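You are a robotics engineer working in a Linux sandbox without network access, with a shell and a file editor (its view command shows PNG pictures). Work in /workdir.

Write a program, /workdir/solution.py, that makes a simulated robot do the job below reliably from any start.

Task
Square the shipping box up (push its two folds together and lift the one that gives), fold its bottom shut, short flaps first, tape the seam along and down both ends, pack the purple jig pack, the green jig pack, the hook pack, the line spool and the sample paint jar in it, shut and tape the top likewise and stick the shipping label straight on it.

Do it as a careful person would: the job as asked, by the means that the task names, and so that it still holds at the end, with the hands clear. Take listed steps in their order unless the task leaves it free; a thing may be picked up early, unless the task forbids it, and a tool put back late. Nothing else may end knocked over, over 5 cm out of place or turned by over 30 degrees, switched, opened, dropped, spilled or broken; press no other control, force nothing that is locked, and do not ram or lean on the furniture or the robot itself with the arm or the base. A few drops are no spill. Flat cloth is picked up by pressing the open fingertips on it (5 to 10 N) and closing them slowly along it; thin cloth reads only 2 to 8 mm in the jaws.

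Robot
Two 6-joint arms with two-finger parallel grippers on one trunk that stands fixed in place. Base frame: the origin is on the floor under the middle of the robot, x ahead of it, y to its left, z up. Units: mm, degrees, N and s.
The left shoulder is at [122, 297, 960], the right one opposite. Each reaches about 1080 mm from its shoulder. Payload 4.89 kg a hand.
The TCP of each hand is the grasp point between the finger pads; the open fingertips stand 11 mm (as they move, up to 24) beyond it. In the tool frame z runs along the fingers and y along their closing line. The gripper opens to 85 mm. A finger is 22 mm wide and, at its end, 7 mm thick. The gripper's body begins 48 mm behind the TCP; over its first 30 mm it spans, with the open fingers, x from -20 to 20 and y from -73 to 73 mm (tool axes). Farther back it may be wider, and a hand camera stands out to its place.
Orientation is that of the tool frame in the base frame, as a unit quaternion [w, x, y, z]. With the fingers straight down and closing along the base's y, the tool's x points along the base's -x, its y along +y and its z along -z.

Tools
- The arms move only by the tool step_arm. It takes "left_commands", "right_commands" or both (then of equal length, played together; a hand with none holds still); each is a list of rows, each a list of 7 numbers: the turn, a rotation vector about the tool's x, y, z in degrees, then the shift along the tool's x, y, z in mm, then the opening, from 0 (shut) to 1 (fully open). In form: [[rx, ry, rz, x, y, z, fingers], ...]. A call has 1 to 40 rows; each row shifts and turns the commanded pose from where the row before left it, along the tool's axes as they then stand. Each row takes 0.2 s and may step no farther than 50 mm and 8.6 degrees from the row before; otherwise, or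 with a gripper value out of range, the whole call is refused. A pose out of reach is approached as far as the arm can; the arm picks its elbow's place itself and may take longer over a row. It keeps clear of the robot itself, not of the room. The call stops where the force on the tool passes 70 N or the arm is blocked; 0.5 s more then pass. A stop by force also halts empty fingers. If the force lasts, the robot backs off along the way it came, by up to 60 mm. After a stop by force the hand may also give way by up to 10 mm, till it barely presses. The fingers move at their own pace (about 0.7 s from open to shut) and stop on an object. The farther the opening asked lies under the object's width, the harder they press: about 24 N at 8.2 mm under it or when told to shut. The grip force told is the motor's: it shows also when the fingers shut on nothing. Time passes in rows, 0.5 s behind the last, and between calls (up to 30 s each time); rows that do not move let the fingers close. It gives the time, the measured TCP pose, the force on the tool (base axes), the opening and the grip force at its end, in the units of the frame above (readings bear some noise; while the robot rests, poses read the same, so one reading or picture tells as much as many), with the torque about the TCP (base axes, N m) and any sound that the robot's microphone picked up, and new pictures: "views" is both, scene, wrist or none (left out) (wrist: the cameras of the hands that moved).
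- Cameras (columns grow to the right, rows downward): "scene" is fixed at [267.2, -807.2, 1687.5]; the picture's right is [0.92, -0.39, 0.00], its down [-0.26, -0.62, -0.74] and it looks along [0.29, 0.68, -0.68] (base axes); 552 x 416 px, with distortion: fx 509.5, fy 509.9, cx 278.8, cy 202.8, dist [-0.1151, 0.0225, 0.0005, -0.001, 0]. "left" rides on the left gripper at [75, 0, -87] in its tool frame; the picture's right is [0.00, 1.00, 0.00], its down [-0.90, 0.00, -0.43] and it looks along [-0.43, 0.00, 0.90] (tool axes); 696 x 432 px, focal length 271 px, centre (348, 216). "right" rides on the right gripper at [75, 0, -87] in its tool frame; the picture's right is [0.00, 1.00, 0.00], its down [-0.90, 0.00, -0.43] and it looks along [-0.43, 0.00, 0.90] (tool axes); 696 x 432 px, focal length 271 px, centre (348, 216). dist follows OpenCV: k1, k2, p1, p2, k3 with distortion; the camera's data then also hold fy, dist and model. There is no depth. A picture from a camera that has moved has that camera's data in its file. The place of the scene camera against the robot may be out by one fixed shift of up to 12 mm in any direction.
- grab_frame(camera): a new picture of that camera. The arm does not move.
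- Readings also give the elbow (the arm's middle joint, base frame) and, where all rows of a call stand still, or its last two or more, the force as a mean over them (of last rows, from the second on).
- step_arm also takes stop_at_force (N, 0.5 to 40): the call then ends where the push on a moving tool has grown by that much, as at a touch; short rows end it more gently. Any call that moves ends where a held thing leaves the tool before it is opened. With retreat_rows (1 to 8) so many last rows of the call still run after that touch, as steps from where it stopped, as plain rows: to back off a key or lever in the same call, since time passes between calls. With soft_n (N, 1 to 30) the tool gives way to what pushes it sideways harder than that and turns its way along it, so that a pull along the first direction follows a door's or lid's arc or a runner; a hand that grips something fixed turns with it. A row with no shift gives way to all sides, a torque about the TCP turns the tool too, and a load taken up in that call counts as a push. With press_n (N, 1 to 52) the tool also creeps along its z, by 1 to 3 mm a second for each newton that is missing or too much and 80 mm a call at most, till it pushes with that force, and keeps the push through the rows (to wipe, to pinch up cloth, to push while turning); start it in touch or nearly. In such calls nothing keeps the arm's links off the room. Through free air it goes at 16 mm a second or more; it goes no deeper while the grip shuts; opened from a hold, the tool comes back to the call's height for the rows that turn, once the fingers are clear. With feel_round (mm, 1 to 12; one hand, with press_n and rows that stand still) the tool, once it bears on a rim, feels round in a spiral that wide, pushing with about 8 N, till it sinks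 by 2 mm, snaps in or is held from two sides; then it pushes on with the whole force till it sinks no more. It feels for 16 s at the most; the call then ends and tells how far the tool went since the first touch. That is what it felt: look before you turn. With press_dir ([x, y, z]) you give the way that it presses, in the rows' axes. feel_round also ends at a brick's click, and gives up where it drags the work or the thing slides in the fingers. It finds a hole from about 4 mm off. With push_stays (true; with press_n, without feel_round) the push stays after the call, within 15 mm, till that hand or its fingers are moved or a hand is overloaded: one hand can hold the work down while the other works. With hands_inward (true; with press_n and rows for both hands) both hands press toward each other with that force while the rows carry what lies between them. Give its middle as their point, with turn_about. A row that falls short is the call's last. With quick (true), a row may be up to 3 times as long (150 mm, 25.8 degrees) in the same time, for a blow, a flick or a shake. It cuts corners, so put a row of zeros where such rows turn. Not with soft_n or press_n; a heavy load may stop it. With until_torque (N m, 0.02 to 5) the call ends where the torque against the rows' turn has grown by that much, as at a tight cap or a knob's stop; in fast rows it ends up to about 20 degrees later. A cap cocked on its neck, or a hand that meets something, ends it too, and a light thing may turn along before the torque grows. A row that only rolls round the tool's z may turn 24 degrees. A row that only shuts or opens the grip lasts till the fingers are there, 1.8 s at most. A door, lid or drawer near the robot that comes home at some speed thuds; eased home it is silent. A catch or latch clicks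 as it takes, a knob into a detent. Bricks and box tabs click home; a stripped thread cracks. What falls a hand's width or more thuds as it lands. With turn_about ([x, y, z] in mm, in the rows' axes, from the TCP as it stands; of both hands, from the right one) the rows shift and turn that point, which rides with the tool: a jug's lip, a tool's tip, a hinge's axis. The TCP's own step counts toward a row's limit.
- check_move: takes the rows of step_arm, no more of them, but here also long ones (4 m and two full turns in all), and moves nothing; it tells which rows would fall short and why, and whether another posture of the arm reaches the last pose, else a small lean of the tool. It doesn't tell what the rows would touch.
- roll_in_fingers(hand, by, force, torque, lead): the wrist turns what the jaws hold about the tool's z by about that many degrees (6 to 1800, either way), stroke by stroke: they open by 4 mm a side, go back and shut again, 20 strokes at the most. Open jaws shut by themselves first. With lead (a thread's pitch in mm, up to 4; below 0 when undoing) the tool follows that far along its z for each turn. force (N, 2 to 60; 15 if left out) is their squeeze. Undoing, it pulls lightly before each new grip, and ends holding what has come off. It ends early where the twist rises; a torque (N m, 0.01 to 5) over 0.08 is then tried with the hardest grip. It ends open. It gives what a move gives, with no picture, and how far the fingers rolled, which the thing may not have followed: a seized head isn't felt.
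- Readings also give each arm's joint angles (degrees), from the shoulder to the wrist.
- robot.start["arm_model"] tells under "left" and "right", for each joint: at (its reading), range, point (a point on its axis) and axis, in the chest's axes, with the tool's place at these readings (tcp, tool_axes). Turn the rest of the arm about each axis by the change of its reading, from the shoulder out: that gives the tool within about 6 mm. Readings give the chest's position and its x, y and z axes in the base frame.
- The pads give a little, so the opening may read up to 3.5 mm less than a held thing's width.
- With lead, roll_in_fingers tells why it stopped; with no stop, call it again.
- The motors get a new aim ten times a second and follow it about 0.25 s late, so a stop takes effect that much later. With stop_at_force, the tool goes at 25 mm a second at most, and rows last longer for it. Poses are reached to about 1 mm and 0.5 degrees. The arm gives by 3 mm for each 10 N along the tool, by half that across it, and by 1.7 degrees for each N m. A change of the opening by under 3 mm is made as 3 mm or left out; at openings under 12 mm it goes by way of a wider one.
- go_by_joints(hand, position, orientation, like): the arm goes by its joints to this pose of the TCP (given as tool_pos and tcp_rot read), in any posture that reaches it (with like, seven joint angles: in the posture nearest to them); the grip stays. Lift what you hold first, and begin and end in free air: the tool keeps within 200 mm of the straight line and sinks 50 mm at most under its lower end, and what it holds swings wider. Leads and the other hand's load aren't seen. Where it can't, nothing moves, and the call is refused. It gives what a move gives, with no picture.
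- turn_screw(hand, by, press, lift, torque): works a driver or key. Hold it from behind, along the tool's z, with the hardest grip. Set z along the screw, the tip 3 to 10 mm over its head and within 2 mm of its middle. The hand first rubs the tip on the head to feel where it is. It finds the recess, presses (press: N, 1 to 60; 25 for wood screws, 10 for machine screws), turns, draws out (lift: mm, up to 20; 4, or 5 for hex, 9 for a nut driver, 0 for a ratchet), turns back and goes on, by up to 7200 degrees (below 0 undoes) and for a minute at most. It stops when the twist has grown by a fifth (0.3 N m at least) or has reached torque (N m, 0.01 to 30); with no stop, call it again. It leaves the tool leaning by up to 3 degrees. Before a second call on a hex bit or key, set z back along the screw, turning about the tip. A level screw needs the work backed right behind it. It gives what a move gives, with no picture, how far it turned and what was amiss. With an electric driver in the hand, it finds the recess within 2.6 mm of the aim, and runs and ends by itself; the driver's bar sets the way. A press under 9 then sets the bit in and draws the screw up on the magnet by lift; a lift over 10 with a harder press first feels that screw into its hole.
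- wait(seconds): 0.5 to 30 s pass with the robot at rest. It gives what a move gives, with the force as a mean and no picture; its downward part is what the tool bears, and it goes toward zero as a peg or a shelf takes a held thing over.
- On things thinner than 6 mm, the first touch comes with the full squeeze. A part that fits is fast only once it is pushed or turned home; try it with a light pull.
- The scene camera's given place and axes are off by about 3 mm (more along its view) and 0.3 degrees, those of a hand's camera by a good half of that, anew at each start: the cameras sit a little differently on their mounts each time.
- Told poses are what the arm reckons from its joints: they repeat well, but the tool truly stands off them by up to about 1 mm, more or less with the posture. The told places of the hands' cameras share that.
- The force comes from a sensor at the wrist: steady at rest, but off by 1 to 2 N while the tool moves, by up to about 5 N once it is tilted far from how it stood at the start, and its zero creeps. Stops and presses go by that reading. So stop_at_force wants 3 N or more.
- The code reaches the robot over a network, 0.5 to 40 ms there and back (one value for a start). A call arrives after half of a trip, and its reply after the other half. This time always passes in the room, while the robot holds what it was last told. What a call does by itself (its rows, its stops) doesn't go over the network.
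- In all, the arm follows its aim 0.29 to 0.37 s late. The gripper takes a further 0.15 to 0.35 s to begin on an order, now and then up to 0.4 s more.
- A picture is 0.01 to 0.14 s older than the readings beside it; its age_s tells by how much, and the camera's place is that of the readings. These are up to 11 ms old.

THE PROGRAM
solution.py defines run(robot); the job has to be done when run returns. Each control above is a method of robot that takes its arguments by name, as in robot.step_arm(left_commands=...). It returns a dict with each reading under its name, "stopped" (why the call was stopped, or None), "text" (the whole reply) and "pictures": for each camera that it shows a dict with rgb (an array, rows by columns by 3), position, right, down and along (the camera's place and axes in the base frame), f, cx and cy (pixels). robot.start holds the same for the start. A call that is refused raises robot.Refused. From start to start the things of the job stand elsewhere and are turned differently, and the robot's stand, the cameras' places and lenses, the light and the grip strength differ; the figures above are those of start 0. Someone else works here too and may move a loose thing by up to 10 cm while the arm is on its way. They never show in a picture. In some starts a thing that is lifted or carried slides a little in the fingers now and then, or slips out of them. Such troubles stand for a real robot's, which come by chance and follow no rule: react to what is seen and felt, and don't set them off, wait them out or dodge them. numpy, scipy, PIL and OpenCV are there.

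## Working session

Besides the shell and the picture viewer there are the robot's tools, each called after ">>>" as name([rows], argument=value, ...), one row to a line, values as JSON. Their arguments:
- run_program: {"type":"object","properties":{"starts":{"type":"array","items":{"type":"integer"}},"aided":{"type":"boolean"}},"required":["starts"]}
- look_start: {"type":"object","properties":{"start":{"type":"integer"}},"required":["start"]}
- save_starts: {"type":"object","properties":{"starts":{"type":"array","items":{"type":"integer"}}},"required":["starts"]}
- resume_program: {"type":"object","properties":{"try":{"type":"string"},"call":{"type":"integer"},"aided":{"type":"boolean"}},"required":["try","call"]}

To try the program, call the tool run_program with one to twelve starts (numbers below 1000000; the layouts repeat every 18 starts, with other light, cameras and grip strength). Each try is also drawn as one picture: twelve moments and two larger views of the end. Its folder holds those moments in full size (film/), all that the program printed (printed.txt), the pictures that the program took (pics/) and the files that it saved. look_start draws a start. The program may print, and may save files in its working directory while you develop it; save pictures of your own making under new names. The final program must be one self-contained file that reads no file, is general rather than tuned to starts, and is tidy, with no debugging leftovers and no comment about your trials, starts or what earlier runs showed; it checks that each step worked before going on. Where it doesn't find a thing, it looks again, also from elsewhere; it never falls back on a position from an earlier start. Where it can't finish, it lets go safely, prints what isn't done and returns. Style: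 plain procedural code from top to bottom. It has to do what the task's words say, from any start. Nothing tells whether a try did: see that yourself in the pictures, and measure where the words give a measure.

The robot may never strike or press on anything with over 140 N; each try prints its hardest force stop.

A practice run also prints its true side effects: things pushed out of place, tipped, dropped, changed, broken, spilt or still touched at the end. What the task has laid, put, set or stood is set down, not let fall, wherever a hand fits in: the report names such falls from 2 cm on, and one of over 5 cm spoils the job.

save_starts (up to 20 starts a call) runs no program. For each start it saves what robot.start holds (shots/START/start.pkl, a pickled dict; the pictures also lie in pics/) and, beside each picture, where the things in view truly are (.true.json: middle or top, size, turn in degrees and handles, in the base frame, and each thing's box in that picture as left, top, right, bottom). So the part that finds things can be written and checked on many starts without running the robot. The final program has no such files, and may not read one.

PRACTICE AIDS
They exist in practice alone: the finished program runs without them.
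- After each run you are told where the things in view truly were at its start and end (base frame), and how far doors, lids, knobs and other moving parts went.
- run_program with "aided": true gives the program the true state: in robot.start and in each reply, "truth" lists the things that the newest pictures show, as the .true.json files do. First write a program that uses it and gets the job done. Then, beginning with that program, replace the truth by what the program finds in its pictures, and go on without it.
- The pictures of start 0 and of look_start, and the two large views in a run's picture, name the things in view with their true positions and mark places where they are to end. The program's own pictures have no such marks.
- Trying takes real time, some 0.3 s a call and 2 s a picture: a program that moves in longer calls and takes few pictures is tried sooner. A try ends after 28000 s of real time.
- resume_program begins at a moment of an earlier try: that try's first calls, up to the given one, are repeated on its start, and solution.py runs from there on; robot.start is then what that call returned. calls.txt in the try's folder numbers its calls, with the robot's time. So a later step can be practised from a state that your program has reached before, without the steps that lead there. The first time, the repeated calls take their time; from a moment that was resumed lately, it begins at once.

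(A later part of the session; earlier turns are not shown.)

```bash
cd /workdir; ls; ls dev; wc -l dev/s*.py solution.py; cat dev/mk4.sh; cat dev/rep.sh
```

```text
__pycache__
dev
pics
runs
shots
solution.py
start0
summ.py
aik.py
bak
dbg.py
dbg2.py
e1.py
e10.py
e11.py
e12.py
e13.py
e14.py
e15.py
e16.py
e17.py
e18.py
e19.py
e2.py
e20.py
e21.py
e22.py
e23.py
e24.py
e25.py
e26.py
e27.py
e28.py
e29.py
e3.py
e30.py
e31.py
e32.py
e33.py
e35.py
e36.py
e4.py
e40.py
e41.py
e5.py
e6.py
e7.py
e8.py
e9.py
ed.py
fake.py
gun.py
kin.py
layouts.pkl
lib0.py
lib1.py
main0.py
mk.sh
mk2.sh
mk3.sh
mk4.sh
mont.py
off.py
p0.py
p_close.py
p_flip.py
p_label.py
p_pack.py
p_see.py
p_square.py
p_tape.py
pre.py
pre.sh
r4.py
rep.sh
s1.py
s2.py
s3.py
s4.py
s5.py
sim.py
sim2.py
sq.py
tp.py
truths.py
vt.py
vz.py
x1.py
   314 dev/s1.py
   132 dev/s2.py
   245 dev/s3.py
   206 dev/s4.py
   311 dev/s5.py
    35 dev/sim.py
    92 dev/sim2.py
    19 dev/sq.py
  1264 solution.py
  2618 total
#!/bin/bash
# dev build: mk4.sh [extra files]; final build: mk4.sh final
cd /workdir
if [ "$1" = final ]; then cat dev/s[1-5].py | grep -v '#D$' > solution.py; else cat dev/s[1-5].py dev/dbg2.py "$@" > solution.py; fi
python -m py_compile solution.py && wc -l solution.py
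#!/bin/bash
# short report of dev logs
for d in "$@"; do echo "#### $d"; grep -h "  !\|Trying\|Stopped\|tape shares\|level\|rips\|white\|^slide\|touch\|^squeeze held\|^squeezed" $d/log.txt | grep -v "left the tool" | sed 's/ t=[0-9]*//; s/^[-0-9.@ ]*rips/rips/; s/(.*) level/L/; s/ jig pack\| pack\| paint jar//; s/ n[0-9]* gap.*//' | cut -c1-110 | tr '\n' '|'; echo; tail -2 $d/log.txt | head -1; done
```

```bash
cd /workdir; cat dev/s5.py
```

```text
# ---------------------------------------------------------------- packing

GOODS = {  # the hand on its side of the table, its colour and its shape
    'purple jig pack': ('left', 'purple', [(block(95, 50, 28), ('purple', 'white'))]),
    'green jig pack': ('left', 'green', [(block(95, 50, 28), ('green', 'white'))]),
    'hook pack': ('right', 'yellow', [(block(70, 42, 24), ('yellow', 'white'))]),
    'line spool': ('right', 'blue', [(drum(54, 24), ('blue', 'white'))]),
    'sample paint jar': ('left', 'red', [(drum(48, 55), ('red', 'white')), (drum(48, 14, (0, 0, 41)), ('red',))]),
}
STACKS, CORNERS = [(33, -18), (-33, -18)], [(33, 52), (-33, 52)]  # where the TCP can go in the box
HAND_SPOTS = np.array([(x, side * y, z) for x, y, z in ((0, 45, 0), (15, 68, -45), (-15, 68, -45), (95, 15, -90), (-60, 15, -90))
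                       for side in (-1, 1)])


def resting(shape, axes):
    """A shape turned onto another of its sides."""
    body = shape[0][0] @ axes.T
    foot = vec(*body.mean(axis=0)[:2], body[:, 2].min())
    return [(corners @ axes.T - foot, colours) for corners, colours in shape]


def spot_good(view, name):
    """The pose and the size of one of the goods as it lies outside the box."""
    _, colour, shape = GOODS[name]
    sides = [np.eye(3), rot(X, 90), rot(Z, 90) @ rot(Y, 90)][:3 if len(shape[0][0]) == 8 else 2]
    best, found = 0.38, None
    for point in blobs(view, colour, TABLE + 25):
        for number, side in enumerate(sides):
            lying = resting(shape, side)
            score, pose = match(view, lying, on_table(*point[:2]), 30, 180)
            LOG(f'{score:.2f}') if score > 0.3 else 0  #D
            if score - 0.06 * number > best and room([pose[0] + 20 * Z]) > 0:
                best, found = score - 0.06 * number, (pose, np.ptp(lying[0][0], axis=0))
                known['shape'] = lying  #D
    SEEN(name, best, found and found[0], view, known.get('shape'))  #D
    return found


def room(points):
    """How far these points keep from the box and from the label feeder."""
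    tall = (known['box'], vec(125, 95, 190)), (shifted(known['label'], known['label'][1] @ (6 * X)), vec(75, 62, 80))
    return min((np.abs((points - point) @ axes) - half).max(axis=1).min() for (point, axes), half in tall)


def hand_spots(pose):
    return pose[0] + HAND_SPOTS @ pose[1].T


def handiest(hand, poses):
    """The pose that leaves the hand most room and suits the arm best."""
    def merit(pose):
        reach = wrist(hand, at_height(pose, 990)[0], pose[1][:, 2])[1]
        roll = abs(wrist_roll(hand, pose))
        return min(room(hand_spots(pose)), 25) + 3 * min(reach, 0) - 0.05 * roll - 100 * (roll > 168)

    return max(poses, key=merit)


def plan_packing(thing, size, levels):
    """Choose the place in the box and the grip in the thing's frame. Gives also the poses that take it so."""
    length, width, height = size
    places = sorted(STACKS, key=levels.get) + (CORNERS if length < 75 else [])
    place = next((place for place in places if levels[place] + height < 80), None)
    if place is None:
        raise Trouble('there is no room left in the box')
    if place in CORNERS:
        held = max(28, height - 12) * Z, DOWN @ rot(Y, -22)
    else:
        held = vec(-10 if length > 75 else 0, 0, max(24, height - 12)), DOWN
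    yaws = range(0, 360, 20 if abs(length - width) < 2 else 180)
    return place, held, [within(turned(thing, yaw), held) for yaw in yaws]


def reach_round(hand, take, size):
    """Lower the open hand round a thing. Where something is in its way, gives on which side."""
    tightest = min(hand_spots(take), key=lambda spot: room([spot]))
    if room([tightest]) < 0:
        return tightest - take[0]
    fingers(**{hand: (size[1] + 22) / 85})
    travel(**{hand: at_height(take, TABLE + size[2] + 45)}, step=20)
    free = torque(hand)
    if go(hand, take, step=5, stop_at_force=6) and tool(hand)[0][2] > take[0][2] + 6:
        nudge(hand, -2 * Z)
        side = np.cross(Z, torque(hand) - free)
        LOG(f'touch {force(hand).round()} {(100 * side).round()}\n')  #D
        nudge(hand, 70 * Z)
        return side


def slide_aside(hand, thing, size, side):
    """Draw a thing over the table with the fingertips, away from that side."""
    on_top = handiest(hand, [within(turned(thing, yaw), ((size[2] + SHUT_TIP) * Z, DOWN)) for yaw in range(0, 360, 30)])
    fingers(**{hand: 0})
    travel(**{hand: [shifted(on_top, 70 * Z), shifted(on_top, 15 * Z)]})
    free = force(hand)
    go(hand, shifted(on_top, -4 * Z), step=4, stop_at_force=4)
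    press(hand, -Z, 5, free, 3)
    nudge(hand, -28 * unit(side * (X + Y) + 1e-6 * X), step=5)
    nudge(hand, 40 * Z)


def take_good(name, levels):
    hand = GOODS[name][0]
    thing, size = find(hand, name, lambda view: spot_good(view, name))
    for _ in range(7):
        over = shifted(handiest(hand, plan_packing(thing, size, levels)[2]), 100 * Z)
        fingers(**{hand: 1})
        travel(**{hand: [raised(hand, 970), at_height(over, 970), over] if not close_to(aim(hand), over, 15, 90) else over})
        found = spot_good(look(hand), name)
        if found is None:
            raise Trouble(f'the {name} was lost from sight')
        thing, size = found
        place, held, takes = plan_packing(thing, size, levels)
        take = min(takes, key=lambda pose: np.linalg.norm(turn_between(pose[1], over[1])))
        if close_to(shifted(take, 100 * Z), over, 15, 15):
            side = reach_round(hand, take, size)
            if side is None:
                pinch(hand, name, size[1], size[1] - 4)  # a full grip would crush a pack
                return place, held, size
            LOG(f'slide {side.round()}\n')  #D
            slide_aside(hand, thing, size, side)
    raise Trouble(f'the hand finds no room round the {name}')


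def lay_in_box(name, levels):
    hand = GOODS[name][0]
    place, held, (_, width, height) = take_good(name, levels)
    take = aim(hand)
    point, axes = within(known['box'], (vec(*place, 0), rot(Z, 90 if place in CORNERS else -90)))
    put = point + held[0][2] * Z, axes @ held[1]
    carry = put[0][2] + HALF_SHUT_HEIGHT + 18
    travel(**{hand: [at_height(take, carry), at_height(put, carry)]}, step=30)
    go(hand, shifted(put, 75 * Z), step=20)
    if go(hand, shifted(put, -2 * Z), step=4, stop_at_force=4):
        LOG(f'first {tool(hand)[0][2] - put[0][2] + height:.0f}')  #D
        go(hand, shifted(put, -2 * Z), step=3, stop_at_force=6)  # on past a mere graze
    levels[place] = tool(hand)[0][2] - put[0][2] + height
    LOG(f'{name} {place} level {levels[place]:.0f} {force(hand).round()} gap {gap(hand)}\n')  #D
    if levels[place] > 84:
        travel(**{hand: [at_height(put, carry), at_height(take, carry), shifted(take, 20 * Z)]}, step=25)
        go(hand, take, step=4, stop_at_force=4)
        raise Trouble(f'something is in the way of the {name}')
    grip(**{hand: (width + 10) / 85})
    go(hand, at_height(put, carry), step=25)


def in_box(name):
    """Whether the colour of one of the goods shows inside the open box."""
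    hand, colour, _ = GOODS[name]
    fingers(**{hand: 1})
    over = within(known['box'], (vec(0, -18, HALF_SHUT_HEIGHT + 45), rot(Z, -90) @ DOWN))
    travel(**{hand: [raised(hand, over[0][2]), over]})
    inside = [np.abs(known['box'][1].T @ (point - known['box'][0])) for point in blobs(look(hand), colour, TABLE + 40)]
    return any(x < 120 and y < 90 for x, y, _ in inside)


def pack(name, levels):
    hand = GOODS[name][0]
    for _ in range(5):
        try:
            lay_in_box(name, levels)
            if in_box(name):
                return
            print(f'Trying again, as the {name} is not to be seen in the box.')
        except Trouble as trouble:
            print(f'Trying again, as {trouble}.')
            back_off(hand)
            if in_box(name):
                return
        park(*HANDS)
        find_box(HALF_SHUT_HEIGHT)
        park('left')
    raise Trouble(f'the {name} could not be put in the box')


def pack_goods():
    persist(lambda: bring_to_workplace(HALF_SHUT_HEIGHT), ['left'])
    known['label'] = find('left', 'label', spot_label)
    levels = dict.fromkeys(STACKS + CORNERS, 8)
    for name, (hand, _, _) in GOODS.items():
        park(*(other for other in HANDS if other != hand))
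        pack(name, levels)
    tb('packed', 'left')  #D


# ---------------------------------------------------------------- labelling
# A label's frame lies in its middle, with x from the barcode end to the other.

FEEDER_HEIGHT = 75


def label_shape(height):
    return [(block(130, 92, 0, (0, 0, height)), ('white',))]


def spot_label(view):
    """The frame on the table under the label on its feeder."""
    score, label = match(view, label_shape(FEEDER_HEIGHT), on_table(890, 510), 190, 50, 8)
    SEEN('shipping label', score, label, view, label_shape(FEEDER_HEIGHT))  #D
    return label if score > 0.45 else None


def label_grip(label, slope, ahead=0, up=0):
    """The left hand's pinch on the label's near end, with the fingers sloping down."""
    return within(label, touching(vec(ahead - 50, 0, up), rot(Y, slope) @ frame(X, Y), (0, 0, SHUT_TIP)))


def take_label():
    label = find('left', 'label', spot_label)
    for _ in range(4):
        travel(left=within(label, (vec(-45, 0, FEEDER_HEIGHT + 115), rot(Y, -10) @ DOWN)))
        before, label = label, spot_label(look('left'))
        if label is None:
            break
        if close_to(before, label, 15, 4):
            label = shifted(label, FEEDER_HEIGHT * Z)
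            fingers(left=0.25)
            travel(left=[label_grip(label, 20, -70, 110), label_grip(label, 20, -30)])
            if go('left', label_grip(label, 20), step=5, stop_at_force=8):
                raise Trouble('a finger ran into the label feeder')
            grip(left=0)
            peel = [label_grip(label, 20, ahead, up) for ahead, up in ((-2, 15), (-15, 45), (-40, 110))]
            go('left', peel, step=8)
            lab('peeled')  #D
            view = look('left')
            spots = label[0] + np.array([(x, y, 0) for x in range(-30, 51, 10) for y in range(-35, 36, 10)]) @ label[1].T
            LOG(f'white {sample(view, "white", spots).mean():.2f}\n')  #D
            if sample(view, 'white', spots).mean() > 0.5:
                raise Trouble('the label stayed on its feeder')
            return
    raise Trouble('the label was lost from sight')


def stick_label():
    def dab(along, z, tip=SHUT_TIP):
        return within(place, touching(vec(along, 0, z), rot(Y, -8) @ DOWN, (0, 0, tip)))

    def hold(z):
        return within(place, touching(vec(20, 0, z), rot(X, 20) @ rot(Z, 80) @ DOWN, (0, 0, SHUT_TIP)))

    top, _ = find_box(SHUT_HEIGHT)
    place = shifted(top, top[1] @ (-43 * Y))
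    persist(take_label, ['left'])
    travel(left=[label_grip(place, 20, 28, 115), label_grip(place, 20, 28, 80)], step=25)
    go('left', [label_grip(place, *way) for way in ((20, 28, 70), (22, 11, 47), (27, 3, 27), (32, 2, 16))], step=5)
    lab('laid')  #D
    fingers(right=0)
    travel(right=[shifted(hold(60), vec(0, -120, 60)), hold(40), hold(8)])
    free = force('right')
    go('right', hold(-1), step=4)
    press('right', -Z, 8, free, 2.5)
    fingers(left=0.17)
    go('left', label_grip(place, 32, 2, 19))
    go('left', [label_grip(place, 32, -30, 26), label_grip(place, 32, -100, 70)], step=6)
    lab('out')  #D
    go('right', hold(30))
    park('left')
    for opening, tip in ((0, SHUT_TIP), (0.7, 18)):
        fingers(right=opening)
        for along in (50, 17, -17, -50):
            go('right', [dab(along, 20, tip), dab(along, -3, tip)], step=8)
            LOG(f'{force("right")[2] - free[2]:.0f}')  #D
            go('right', dab(along, 20, tip))
    park('right')
    top, view = find_box(SHUT_HEIGHT)
    wanted = shifted(known['box'], top[1] @ (-43 * Y))
    score, label = match(view, label_shape(SHUT_HEIGHT), wanted, 40, 20)
    SEEN('shipping label', score, label, view, label_shape(SHUT_HEIGHT))  #D
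    if score < 0.3 or not close_to(label, wanted, 20, 5):
        raise Trouble('the label does not lie straight on the box')


# ---------------------------------------------------------------- the job

JOBS = [
    ('squaring the box', square_box),
    ('shutting the bottom', shut_bottom),
    ('taping the bottom', lambda: tape_seam(HALF_SHUT_HEIGHT)),
    ('turning the box over', turn_over),
    ('packing', pack_goods),
    ('shutting the top', shut_top),
    ('taping the top', lambda: tape_seam(SHUT_HEIGHT)),
    ('labelling', stick_label),
]


def let_go():
    """Set down what the hands still hold, and draw them back."""
    try:
        for hand in list(bot['holding']):
            go(hand, at_height(aim(hand), TABLE + 20), step=5, stop_at_force=4)
        back_off(*HANDS)
    except (Trouble, bot['robot'].Refused) as trouble:
        print(f'The hands could not be drawn back, as {trouble}.')


def run(robot):
    connect(robot)
    for number, (_, job) in enumerate(JOBS):
        if SKIP(number): continue  #D
        try:
            job()
        except (Trouble, robot.Refused) as trouble:
            print(f'Stopped, as {trouble}. Not done: {", ".join(name for name, _ in JOBS[number:])}.')
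            tb('stopped', 'left')  #D
            let_go()
            return
    park(*HANDS)
    print('The box is packed, taped and labelled.')
```

```bash
cd /workdir; cat dev/s1.py dev/s2.py
```

```text
"""Square up a flat shipping box, tape its bottom, pack it, tape its top and label it."""
import cv2
import numpy as np
from scipy.spatial.transform import Rotation

X, Y, Z = np.eye(3)
HANDS = ('left', 'right')
TABLE = 740
HALF_LENGTH, HALF_WIDTH = 122, 92  # from the box's middle to the middle of its walls
SHUT_HEIGHT, HALF_SHUT_HEIGHT, TUBE_HEIGHT = 95, 184, 272  # with no, one and both sets of flaps standing
SHUT_TIP, HALF_OPEN_TIP, OPEN_TIP = 24, 21, 11  # how far the fingertips stand beyond the TCP

bot = {}  # the robot, its last reply, and what each hand was told and holds
known = {}  # where things were last seen


class Trouble(Exception):
    """A step did not work."""


# ---------------------------------------------------------------- geometry
# A pose is a pair: position, and a matrix whose columns are the frame's axes.

def vec(*values):
    return np.array(values, float)


def unit(v):
    return v / np.linalg.norm(v)


def sin(degrees):
    return np.sin(np.radians(degrees))


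def cos(degrees):
    return np.cos(np.radians(degrees))


def rot(axis, degrees):
    return Rotation.from_rotvec(np.radians(degrees) * unit(axis)).as_matrix()


def frame(z, x):
    z = unit(z)
    x = unit(x - z * (x @ z))
    return np.column_stack([x, np.cross(z, x), z])


def turn_between(a, b):
    return np.degrees(Rotation.from_matrix(a.T @ b).as_rotvec())


def close_to(a, b, millimetres, degrees):
    return np.linalg.norm(a[0] - b[0]) < millimetres and np.linalg.norm(turn_between(a[1], b[1])) < degrees


def blend(a, b, share):
    turn = Rotation.from_rotvec(share * np.radians(turn_between(a[1], b[1])))
    return a[0] + share * (b[0] - a[0]), a[1] @ turn.as_matrix()


def within(base, pose):
    """A pose given in the frame `base`, in the robot's frame."""
    return base[0] + base[1] @ pose[0], base[1] @ pose[1]


def relative(base, pose):
    """A pose given in the robot's frame, in the frame `base`."""
    return base[1].T @ (pose[0] - base[0]), base[1].T @ pose[1]


def shifted(pose, by):
    return pose[0] + by, pose[1]


def turned(pose, degrees):
    return pose[0], rot(Z, degrees) @ pose[1]


def at_height(pose, z):
    return vec(*pose[0][:2], z), pose[1]


def on_table(x, y, yaw=0):
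    return vec(x, y, TABLE), rot(Z, yaw)


def touching(point, axes, spot):
    """The tool pose that puts `spot` (tool frame) on `point`."""
    return point - axes @ vec(*spot), axes


def steps(first, last, count):
    return np.linspace(first, last, count + 1)[1:]


DOWN = frame(-Z, -X)
PARK = {'left': (vec(600, 500, 1080), DOWN), 'right': (vec(600, -220, 1080), DOWN)}
WORKPLACE = on_table(747, 127, -10)  # both arms reach all of the box here


# ---------------------------------------------------------------- moving the arms

def tool(hand):
    w, x, y, z = bot['reply'][hand + '_tcp_rot']
    return vec(*bot['reply'][hand + '_tool_pos']), Rotation.from_quat([x, y, z, w]).as_matrix()


def force(hand):
    return vec(*bot['reply'][hand + '_contact_force'])


def torque(hand):
    return vec(*bot['reply'][hand + '_torque'])


def squeeze(thing):
    """The force with which the two hands press together, along the y of a thing's frame."""
    return (force('left') - force('right')) @ thing[1][:, 1] / 2


def gap(hand):
    return bot['reply'][hand + '_opening']


def aim(hand):
    return bot['aim'][hand]


def connect(robot):
    bot.update(robot=robot, reply=robot.start, heard='', holding={})
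    bot['aim'] = {hand: tool(hand) for hand in HANDS}
    bot['opening'] = {hand: min(1.0, gap(hand) / 85) for hand in HANDS}


def heard(sound):
    """How often a sound was heard since the last such question."""
    count, bot['heard'] = bot['heard'].count(sound), ''
    return count


def rows_along(start, poses, opening):
    rows = []
    for pose in poses:
        rows.append([*turn_between(start[1], pose[1]).tolist(),
                     *(start[1].T @ (pose[0] - start[0])).tolist(), float(opening)])
        start = pose
    return rows


def subdivide(routes, step, turn):
    """Cut the hands' routes into rows, so that they reach their waypoints together."""
    legs = max(len(route) for route in routes.values())
    paths = {hand: [aim(hand)] for hand in routes}
    for leg in range(legs):
        ends = {hand: (paths[hand][-1], route[min(leg, len(route) - 1)]) for hand, route in routes.items()}
        count = max(max(np.linalg.norm(b[0] - a[0]) / step, np.linalg.norm(turn_between(a[1], b[1])) / turn)
                    for a, b in ends.values())
        for hand, (a, b) in ends.items():
            paths[hand] += [blend(a, b, share) for share in steps(0, 1, max(1, int(np.ceil(count))))]
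    return {hand: path[1:] for hand, path in paths.items()}


def check_loads():
    for hand, (what, least) in list(bot['holding'].items()):
        if gap(hand) < least:
            del bot['holding'][hand]
            raise Trouble(f'the {what} slipped out of the {hand} hand')


def move(left=None, right=None, step=40, turn=7, **options):
    """Move one hand or both through a pose or a list of poses. True if a touch ended it."""
    routes = {hand: route if isinstance(route, list) else [route]
              for hand, route in zip(HANDS, (left, right)) if route is not None}
    paths = subdivide(routes, step, turn)
    while paths:
        wanted = dict(bot['aim'])
        commands = {hand + '_commands': rows_along(aim(hand), path[:40], bot['opening'][hand])
                    for hand, path in paths.items()}
        reply = bot['reply'] = bot['robot'].step_arm(**commands, **options)
        bot['heard'] += ''.join(line for line in reply['text'].split('\n') if line.startswith('heard'))
        DEBUG(reply)  #D
        why = reply['stopped'] or ''
        for hand, path in paths.items():
            bot['aim'][hand] = path[:40][-1]
            miss = np.linalg.norm(tool(hand)[0] - aim(hand)[0])
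            if miss > 6 + 0.7 * np.linalg.norm(force(hand)):
                why = why or f'the {hand} hand fell short by {miss:.0f} mm'
        if why:
            bot['aim'] = {hand: tool(hand) for hand in HANDS}
        check_loads()
        if not why:
            paths = {hand: path[40:] for hand, path in paths.items() if path[40:]}
        elif 'as much as was asked' in why:
            return True
        elif 'left the tool' in why:  # also told when fingers come off what they leaned on, so their gap decides
            row = int(why.split('row ')[1].split()[0])
            rest = {hand: paths[hand][row - 1:] if hand in paths else [wanted[hand]] for hand in HANDS}
            paths = subdivide(rest, step, turn)
        else:
            raise Trouble(why.split('): ', 1)[-1].split(';')[0])
    return False


def go(hand, route, **options):
    return move(**{hand: route}, **options)


def nudge(hand, by, **options):
    return go(hand, shifted(aim(hand), by), **options)


def wrist(hand, point, z):
    """For a tool at `point` along `z`: the axis of the last joint but one, and the arm's reserve of reach."""
    side = 1 if hand == 'right' else -1
    middle = point - 242 * z - vec(60, -420 * side, 960)
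    heading = np.degrees(np.arctan2(middle[1], middle[0]) - np.arcsin(side * 134 / np.hypot(*middle[:2])))
    axis = unit(np.cross(z, vec(-sin(heading), cos(heading), 0)))
    return axis, 828 - np.linalg.norm(middle - 100 * axis)


def wrist_roll(hand, pose):
    """The angle of the arm's last joint at a pose; the joint ends at 175 degrees either way."""
    x, y, z = pose[1].T
    axis, _ = wrist(hand, pose[0], z)
    return np.degrees(np.arctan2(y @ axis, -x @ axis))


def travel(step=40, **routes):
    """Move through free air, rolling each wrist the way round that its joint allows."""
    dense = {}
    for hand, route in routes.items():
        route = [aim(hand)] + (route if isinstance(route, list) else [route])
        dense[hand] = []
        for a, b in zip(route, route[1:]):
            rolls = wrist_roll(hand, a), wrist_roll(hand, b)
            count = max(np.linalg.norm(b[0] - a[0]) / step, abs(rolls[1] - rolls[0]) / 6,
                        np.linalg.norm(turn_between(a[1], b[1])) / 6)
            for share in steps(0, 1, max(1, int(np.ceil(count)))):
                point, z = a[0] + share * (b[0] - a[0]), unit((1 - share) * a[1][:, 2] + share * b[1][:, 2])
                axis, roll = wrist(hand, point, z)[0], rolls[0] + share * (rolls[1] - rolls[0])
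                dense[hand].append((point, frame(z, -cos(roll) * axis - sin(roll) * np.cross(z, axis))))
    move(**dense, step=45, turn=8.5)


def raised(hand, z):
    """The hand's pose, straight up at the height `z` if it is lower."""
    return at_height(aim(hand), max(z, aim(hand)[0][2]))


def park(*hands):
    travel(**{hand: [raised(hand, 980), PARK[hand]] for hand in hands})


def press(hand, way, newtons, free, stiffness):
    """Push along `way` till the force has grown from `free` by `newtons`. Gives how far the hand was moved."""
    total, shift = 0, 0
    for _ in range(8):
        missing = newtons + (force(hand) - free) @ way
        LOG(f'{newtons - missing:.1f}@{total:.1f}')  #D
        if -0.3 * newtons < missing < 0.15 * newtons:
            return total
        if missing * shift < 0:
            stiffness *= 1.7
        shift = np.clip(missing / stiffness, -6, 6)
        nudge(hand, shift * way, step=4)
        total += shift
    if newtons + (force(hand) - free) @ way > 0.4 * newtons:
        raise Trouble(f'the {hand} hand found nothing to press on')
    return total


def fingers(**openings):
    """Set the openings that the next move takes along."""
    for hand, opening in openings.items():
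        bot['opening'][hand] = min(1, opening)
        bot['holding'].pop(hand, None)


def grip(**openings):
    """Open or shut the fingers where the hands stand."""
    fingers(**openings)
    move(**{hand: aim(hand) for hand in openings})


def pinch(hand, what, width=4, opening=0):
    """Close the fingers to an opening in mm, and check by their gap that they hold the thing."""
    grip(**{hand: opening / 85})
    least = opening + 0.35 * (width - opening)
    if not least < gap(hand) < width + 6:
        raise Trouble(f'the {hand} hand missed the {what}')
    bot['holding'][hand] = what, least


def back_off(*hands):
    """Let go, and draw the hands back along their fingers, or else upward."""
    grip(**{hand: (gap(hand) + 15) / 85 for hand in hands})
    for hand in hands:
        try:
            nudge(hand, -np.clip(1080 - aim(hand)[0][2], 0, 70) * aim(hand)[1][:, 2], step=20)
        except Trouble:
            nudge(hand, 50 * Z, step=20)


def persist(step, hands, tries=3):
    """Do a step; where it fails, draw these hands back and do it again."""
    for _ in range(tries - 1):
        try:
            return step()
        except Trouble as trouble:
            print(f'Trying again, as {trouble}.')
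            back_off(*hands)
    return step()

# ---------------------------------------------------------------- seeing
# A shape is a list of convex parts, each its corners (in the thing's frame) and the colours it shows.

COLOURS = {  # least and most hue, least saturation
    'red': (-20, 13, 0.5), 'card': (25, 41, 0.3), 'tape': (22, 38, 0.62), 'yellow': (41, 66, 0.45),
    'green': (70, 105, 0.36), 'blue': (206, 236, 0.35), 'purple': (245, 300, 0.28),
}
VIEWPOINTS = {'left': [(720, 480, 1060), (720, 340, 1060), (760, 640, 1040), (640, 520, 1060)],
              'right': [(740, -190, 1060), (760, -340, 1040), (720, -90, 1060), (620, -230, 1060)]}


def block(length, width, height, at=(0, 0, 0)):
    return vec(*at) + [(x * length / 2, y * width / 2, z * height) for x in (-1, 1) for y in (-1, 1) for z in (0, 1)]


def drum(diameter, height, at=(0, 0, 0)):
    return vec(*at) + [(diameter / 2 * cos(a), diameter / 2 * sin(a), z) for a in range(0, 360, 20) for z in (0, height)]


def look(hand):
    """A new picture of a hand's camera, with a mask for each colour."""
    reply = bot['robot'].grab_frame(camera=hand)
    bot['truth'] = reply.get('truth', [])  #D
    view = dict(reply['pictures'][hand])
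    smooth = cv2.GaussianBlur(np.float32(view['rgb']) / 255, (0, 0), 0.7)
    hue, saturation, value = cv2.split(cv2.cvtColor(smooth, cv2.COLOR_RGB2HSV))
    for name, (low, high, least) in COLOURS.items():
        view[name] = ((hue - low) % 360 < high - low) & (saturation > least) & (value > 0.13)
    view['white'] = (saturation < 0.45) & (value > 0.62) & ~view['card']
    view['saturation'] = saturation * (value > 0.13)
    view['axes'] = np.column_stack([view['right'], view['down'], view['along']])
    return view


def project(view, points):
    seen = (points - view['position']) @ view['axes']
    return np.float32(view['f'] * seen[..., :2] / np.maximum(seen[..., 2:], 10) + (view['cx'] - 0.5, view['cy'] - 0.5))


def sample(view, layer, points):
    return cv2.remap(np.float32(view[layer]), np.array(project(view, points), ndmin=3), None, cv2.INTER_LINEAR)


def blobs(view, colour, z):
    """Where the largest patches of a colour lie over the table, if they are at the height `z`."""
    mask = cv2.morphologyEx(np.uint8(view[colour]), cv2.MORPH_CLOSE, np.ones((7, 7)))
    _, _, stats, middles = cv2.connectedComponentsWithStats(mask)
    points = []
    for area, (u, v) in sorted(zip(stats[1:, cv2.CC_STAT_AREA], middles[1:].tolist()), reverse=True):
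        ray = view['axes'] @ vec(u - view['cx'], v - view['cy'], view['f'])
        point = view['position'] + ray * (z - view['position'][2]) / min(ray[2], -1)
        if area > 40 and 520 < point[0] < 1200 and abs(point[1]) < 950:
            points.append(point)
    return points[:4]


def outline(view, corners):
    """Spots along the silhouette of a convex body, and the way out of it in the picture at each."""
    hull = cv2.convexHull(project(view, corners), returnPoints=False).ravel()
    loop = corners[[*hull, hull[0]]]
    way = np.r_[0, np.cumsum(np.linalg.norm(np.diff(loop, axis=0), axis=1))]
    at = (np.arange(64) + 0.5) * way[-1] / 64
    spots = np.column_stack([np.interp(at, way, column) for column in loop.T])
    sides = np.diff(project(view, loop), axis=0)[np.searchsorted(way, at) - 1]
    return spots, sides[:, ::-1] * np.float32([1, -1]) / (np.linalg.norm(sides, axis=1, keepdims=True) + 1e-6)


def match(view, shape, guess, span, swing, step=6):
    """Shift and turn a shape on the level till its outline lies on its colours' edges. Gives a score up to 1 and the pose."""
    point, axes = guess
    size = max(np.linalg.norm(corners[:, :2], axis=1).max() for corners, _ in shape)
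    masks = [np.float32(np.any([view[colour] for colour in colours], axis=0)) for _, colours in shape]
    while True:
        blur = max(0.9, 0.5 * step * view['f'] / np.linalg.norm(point - view['position']))
        soft = [cv2.GaussianBlur(mask, (0, 0), blur) for mask in masks]
        grid = step * np.arange(-(span // step), span // step + 1)
        shifts = np.array([(x, y, 0) for x in grid for y in grid])
        turn = np.degrees(step / size)
        trials = []
        for yaw in turn * np.arange(-(swing // turn), swing // turn + 1):
            scores = 0
            for (corners, _), mask in zip(shape, soft):
                spots, outward = outline(view, point + corners @ (rot(Z, yaw) @ axes).T)
                pixels = project(view, spots + shifts[:, None])
                inner, outer = (cv2.remap(mask, np.float32(pixels + side * 1.7 * blur * outward), None, cv2.INTER_LINEAR,
                                          borderMode=cv2.BORDER_REPLICATE) for side in (-1, 1))
                scores += (inner - outer).mean(axis=1) / len(shape)
            trials.append((scores.max(), yaw, scores.argmax()))
        score, yaw, best = max(trials)
        point, axes = point + shifts[best], rot(Z, yaw) @ axes
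        if step < 1:
            return score, (point, axes)
        span, swing, step = 1.7 * step, min(swing, 1.7 * turn), step / 3


def find(hand, what, spot):
    """Look over the hand's side of the table, from one place after another, till `spot` gives something."""
    for point in VIEWPOINTS[hand]:
        fingers(**{hand: 1})
        travel(**{hand: [raised(hand, 980), (vec(*point), DOWN)]})
        found = spot(look(hand))
        if found:
            return found
    raise Trouble(f'the {what} is not to be seen')


def box_shape(height, skew=0):
    corners = np.vstack([block(246, 176, height - 5), block(236, 186, height - 2)])
    return [(corners + np.outer(corners[:, 1], sin(skew) * X), ('card',))]


def spot_box(view, height, span, least=0.4):
    """Note where the standing box is, if it shows. It may be a little out of square."""
    _, rough = match(view, box_shape(height), known['box'], span, span / 4, 9)
    score, box = max((match(view, box_shape(height + more, skew), rough, 9, 4, 2.7)
                      for more in (-4, -2, 0, 2, 4) for skew in (-2.3, 0, 2.3)), key=lambda found: found[0])
    SEEN('shipping box inside', score, box, view, box_shape(height))  #D
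    if score > least:
        known['box'] = box
    return score > least


def find_box(height):
    """Look at the standing box with the left hand. Gives the frame in the middle of its top, and the picture."""
    for offset in ((-70, 120), (-90, 20), (-160, 70)):
        fingers(left=1)
        travel(left=[raised('left', TABLE + height + 60), (known['box'][0] + (*offset, height + 150), DOWN)])
        view = look('left')
        if spot_box(view, height, 110):
            return shifted(known['box'], height * Z), view
    raise Trouble('the box is not to be seen')
```

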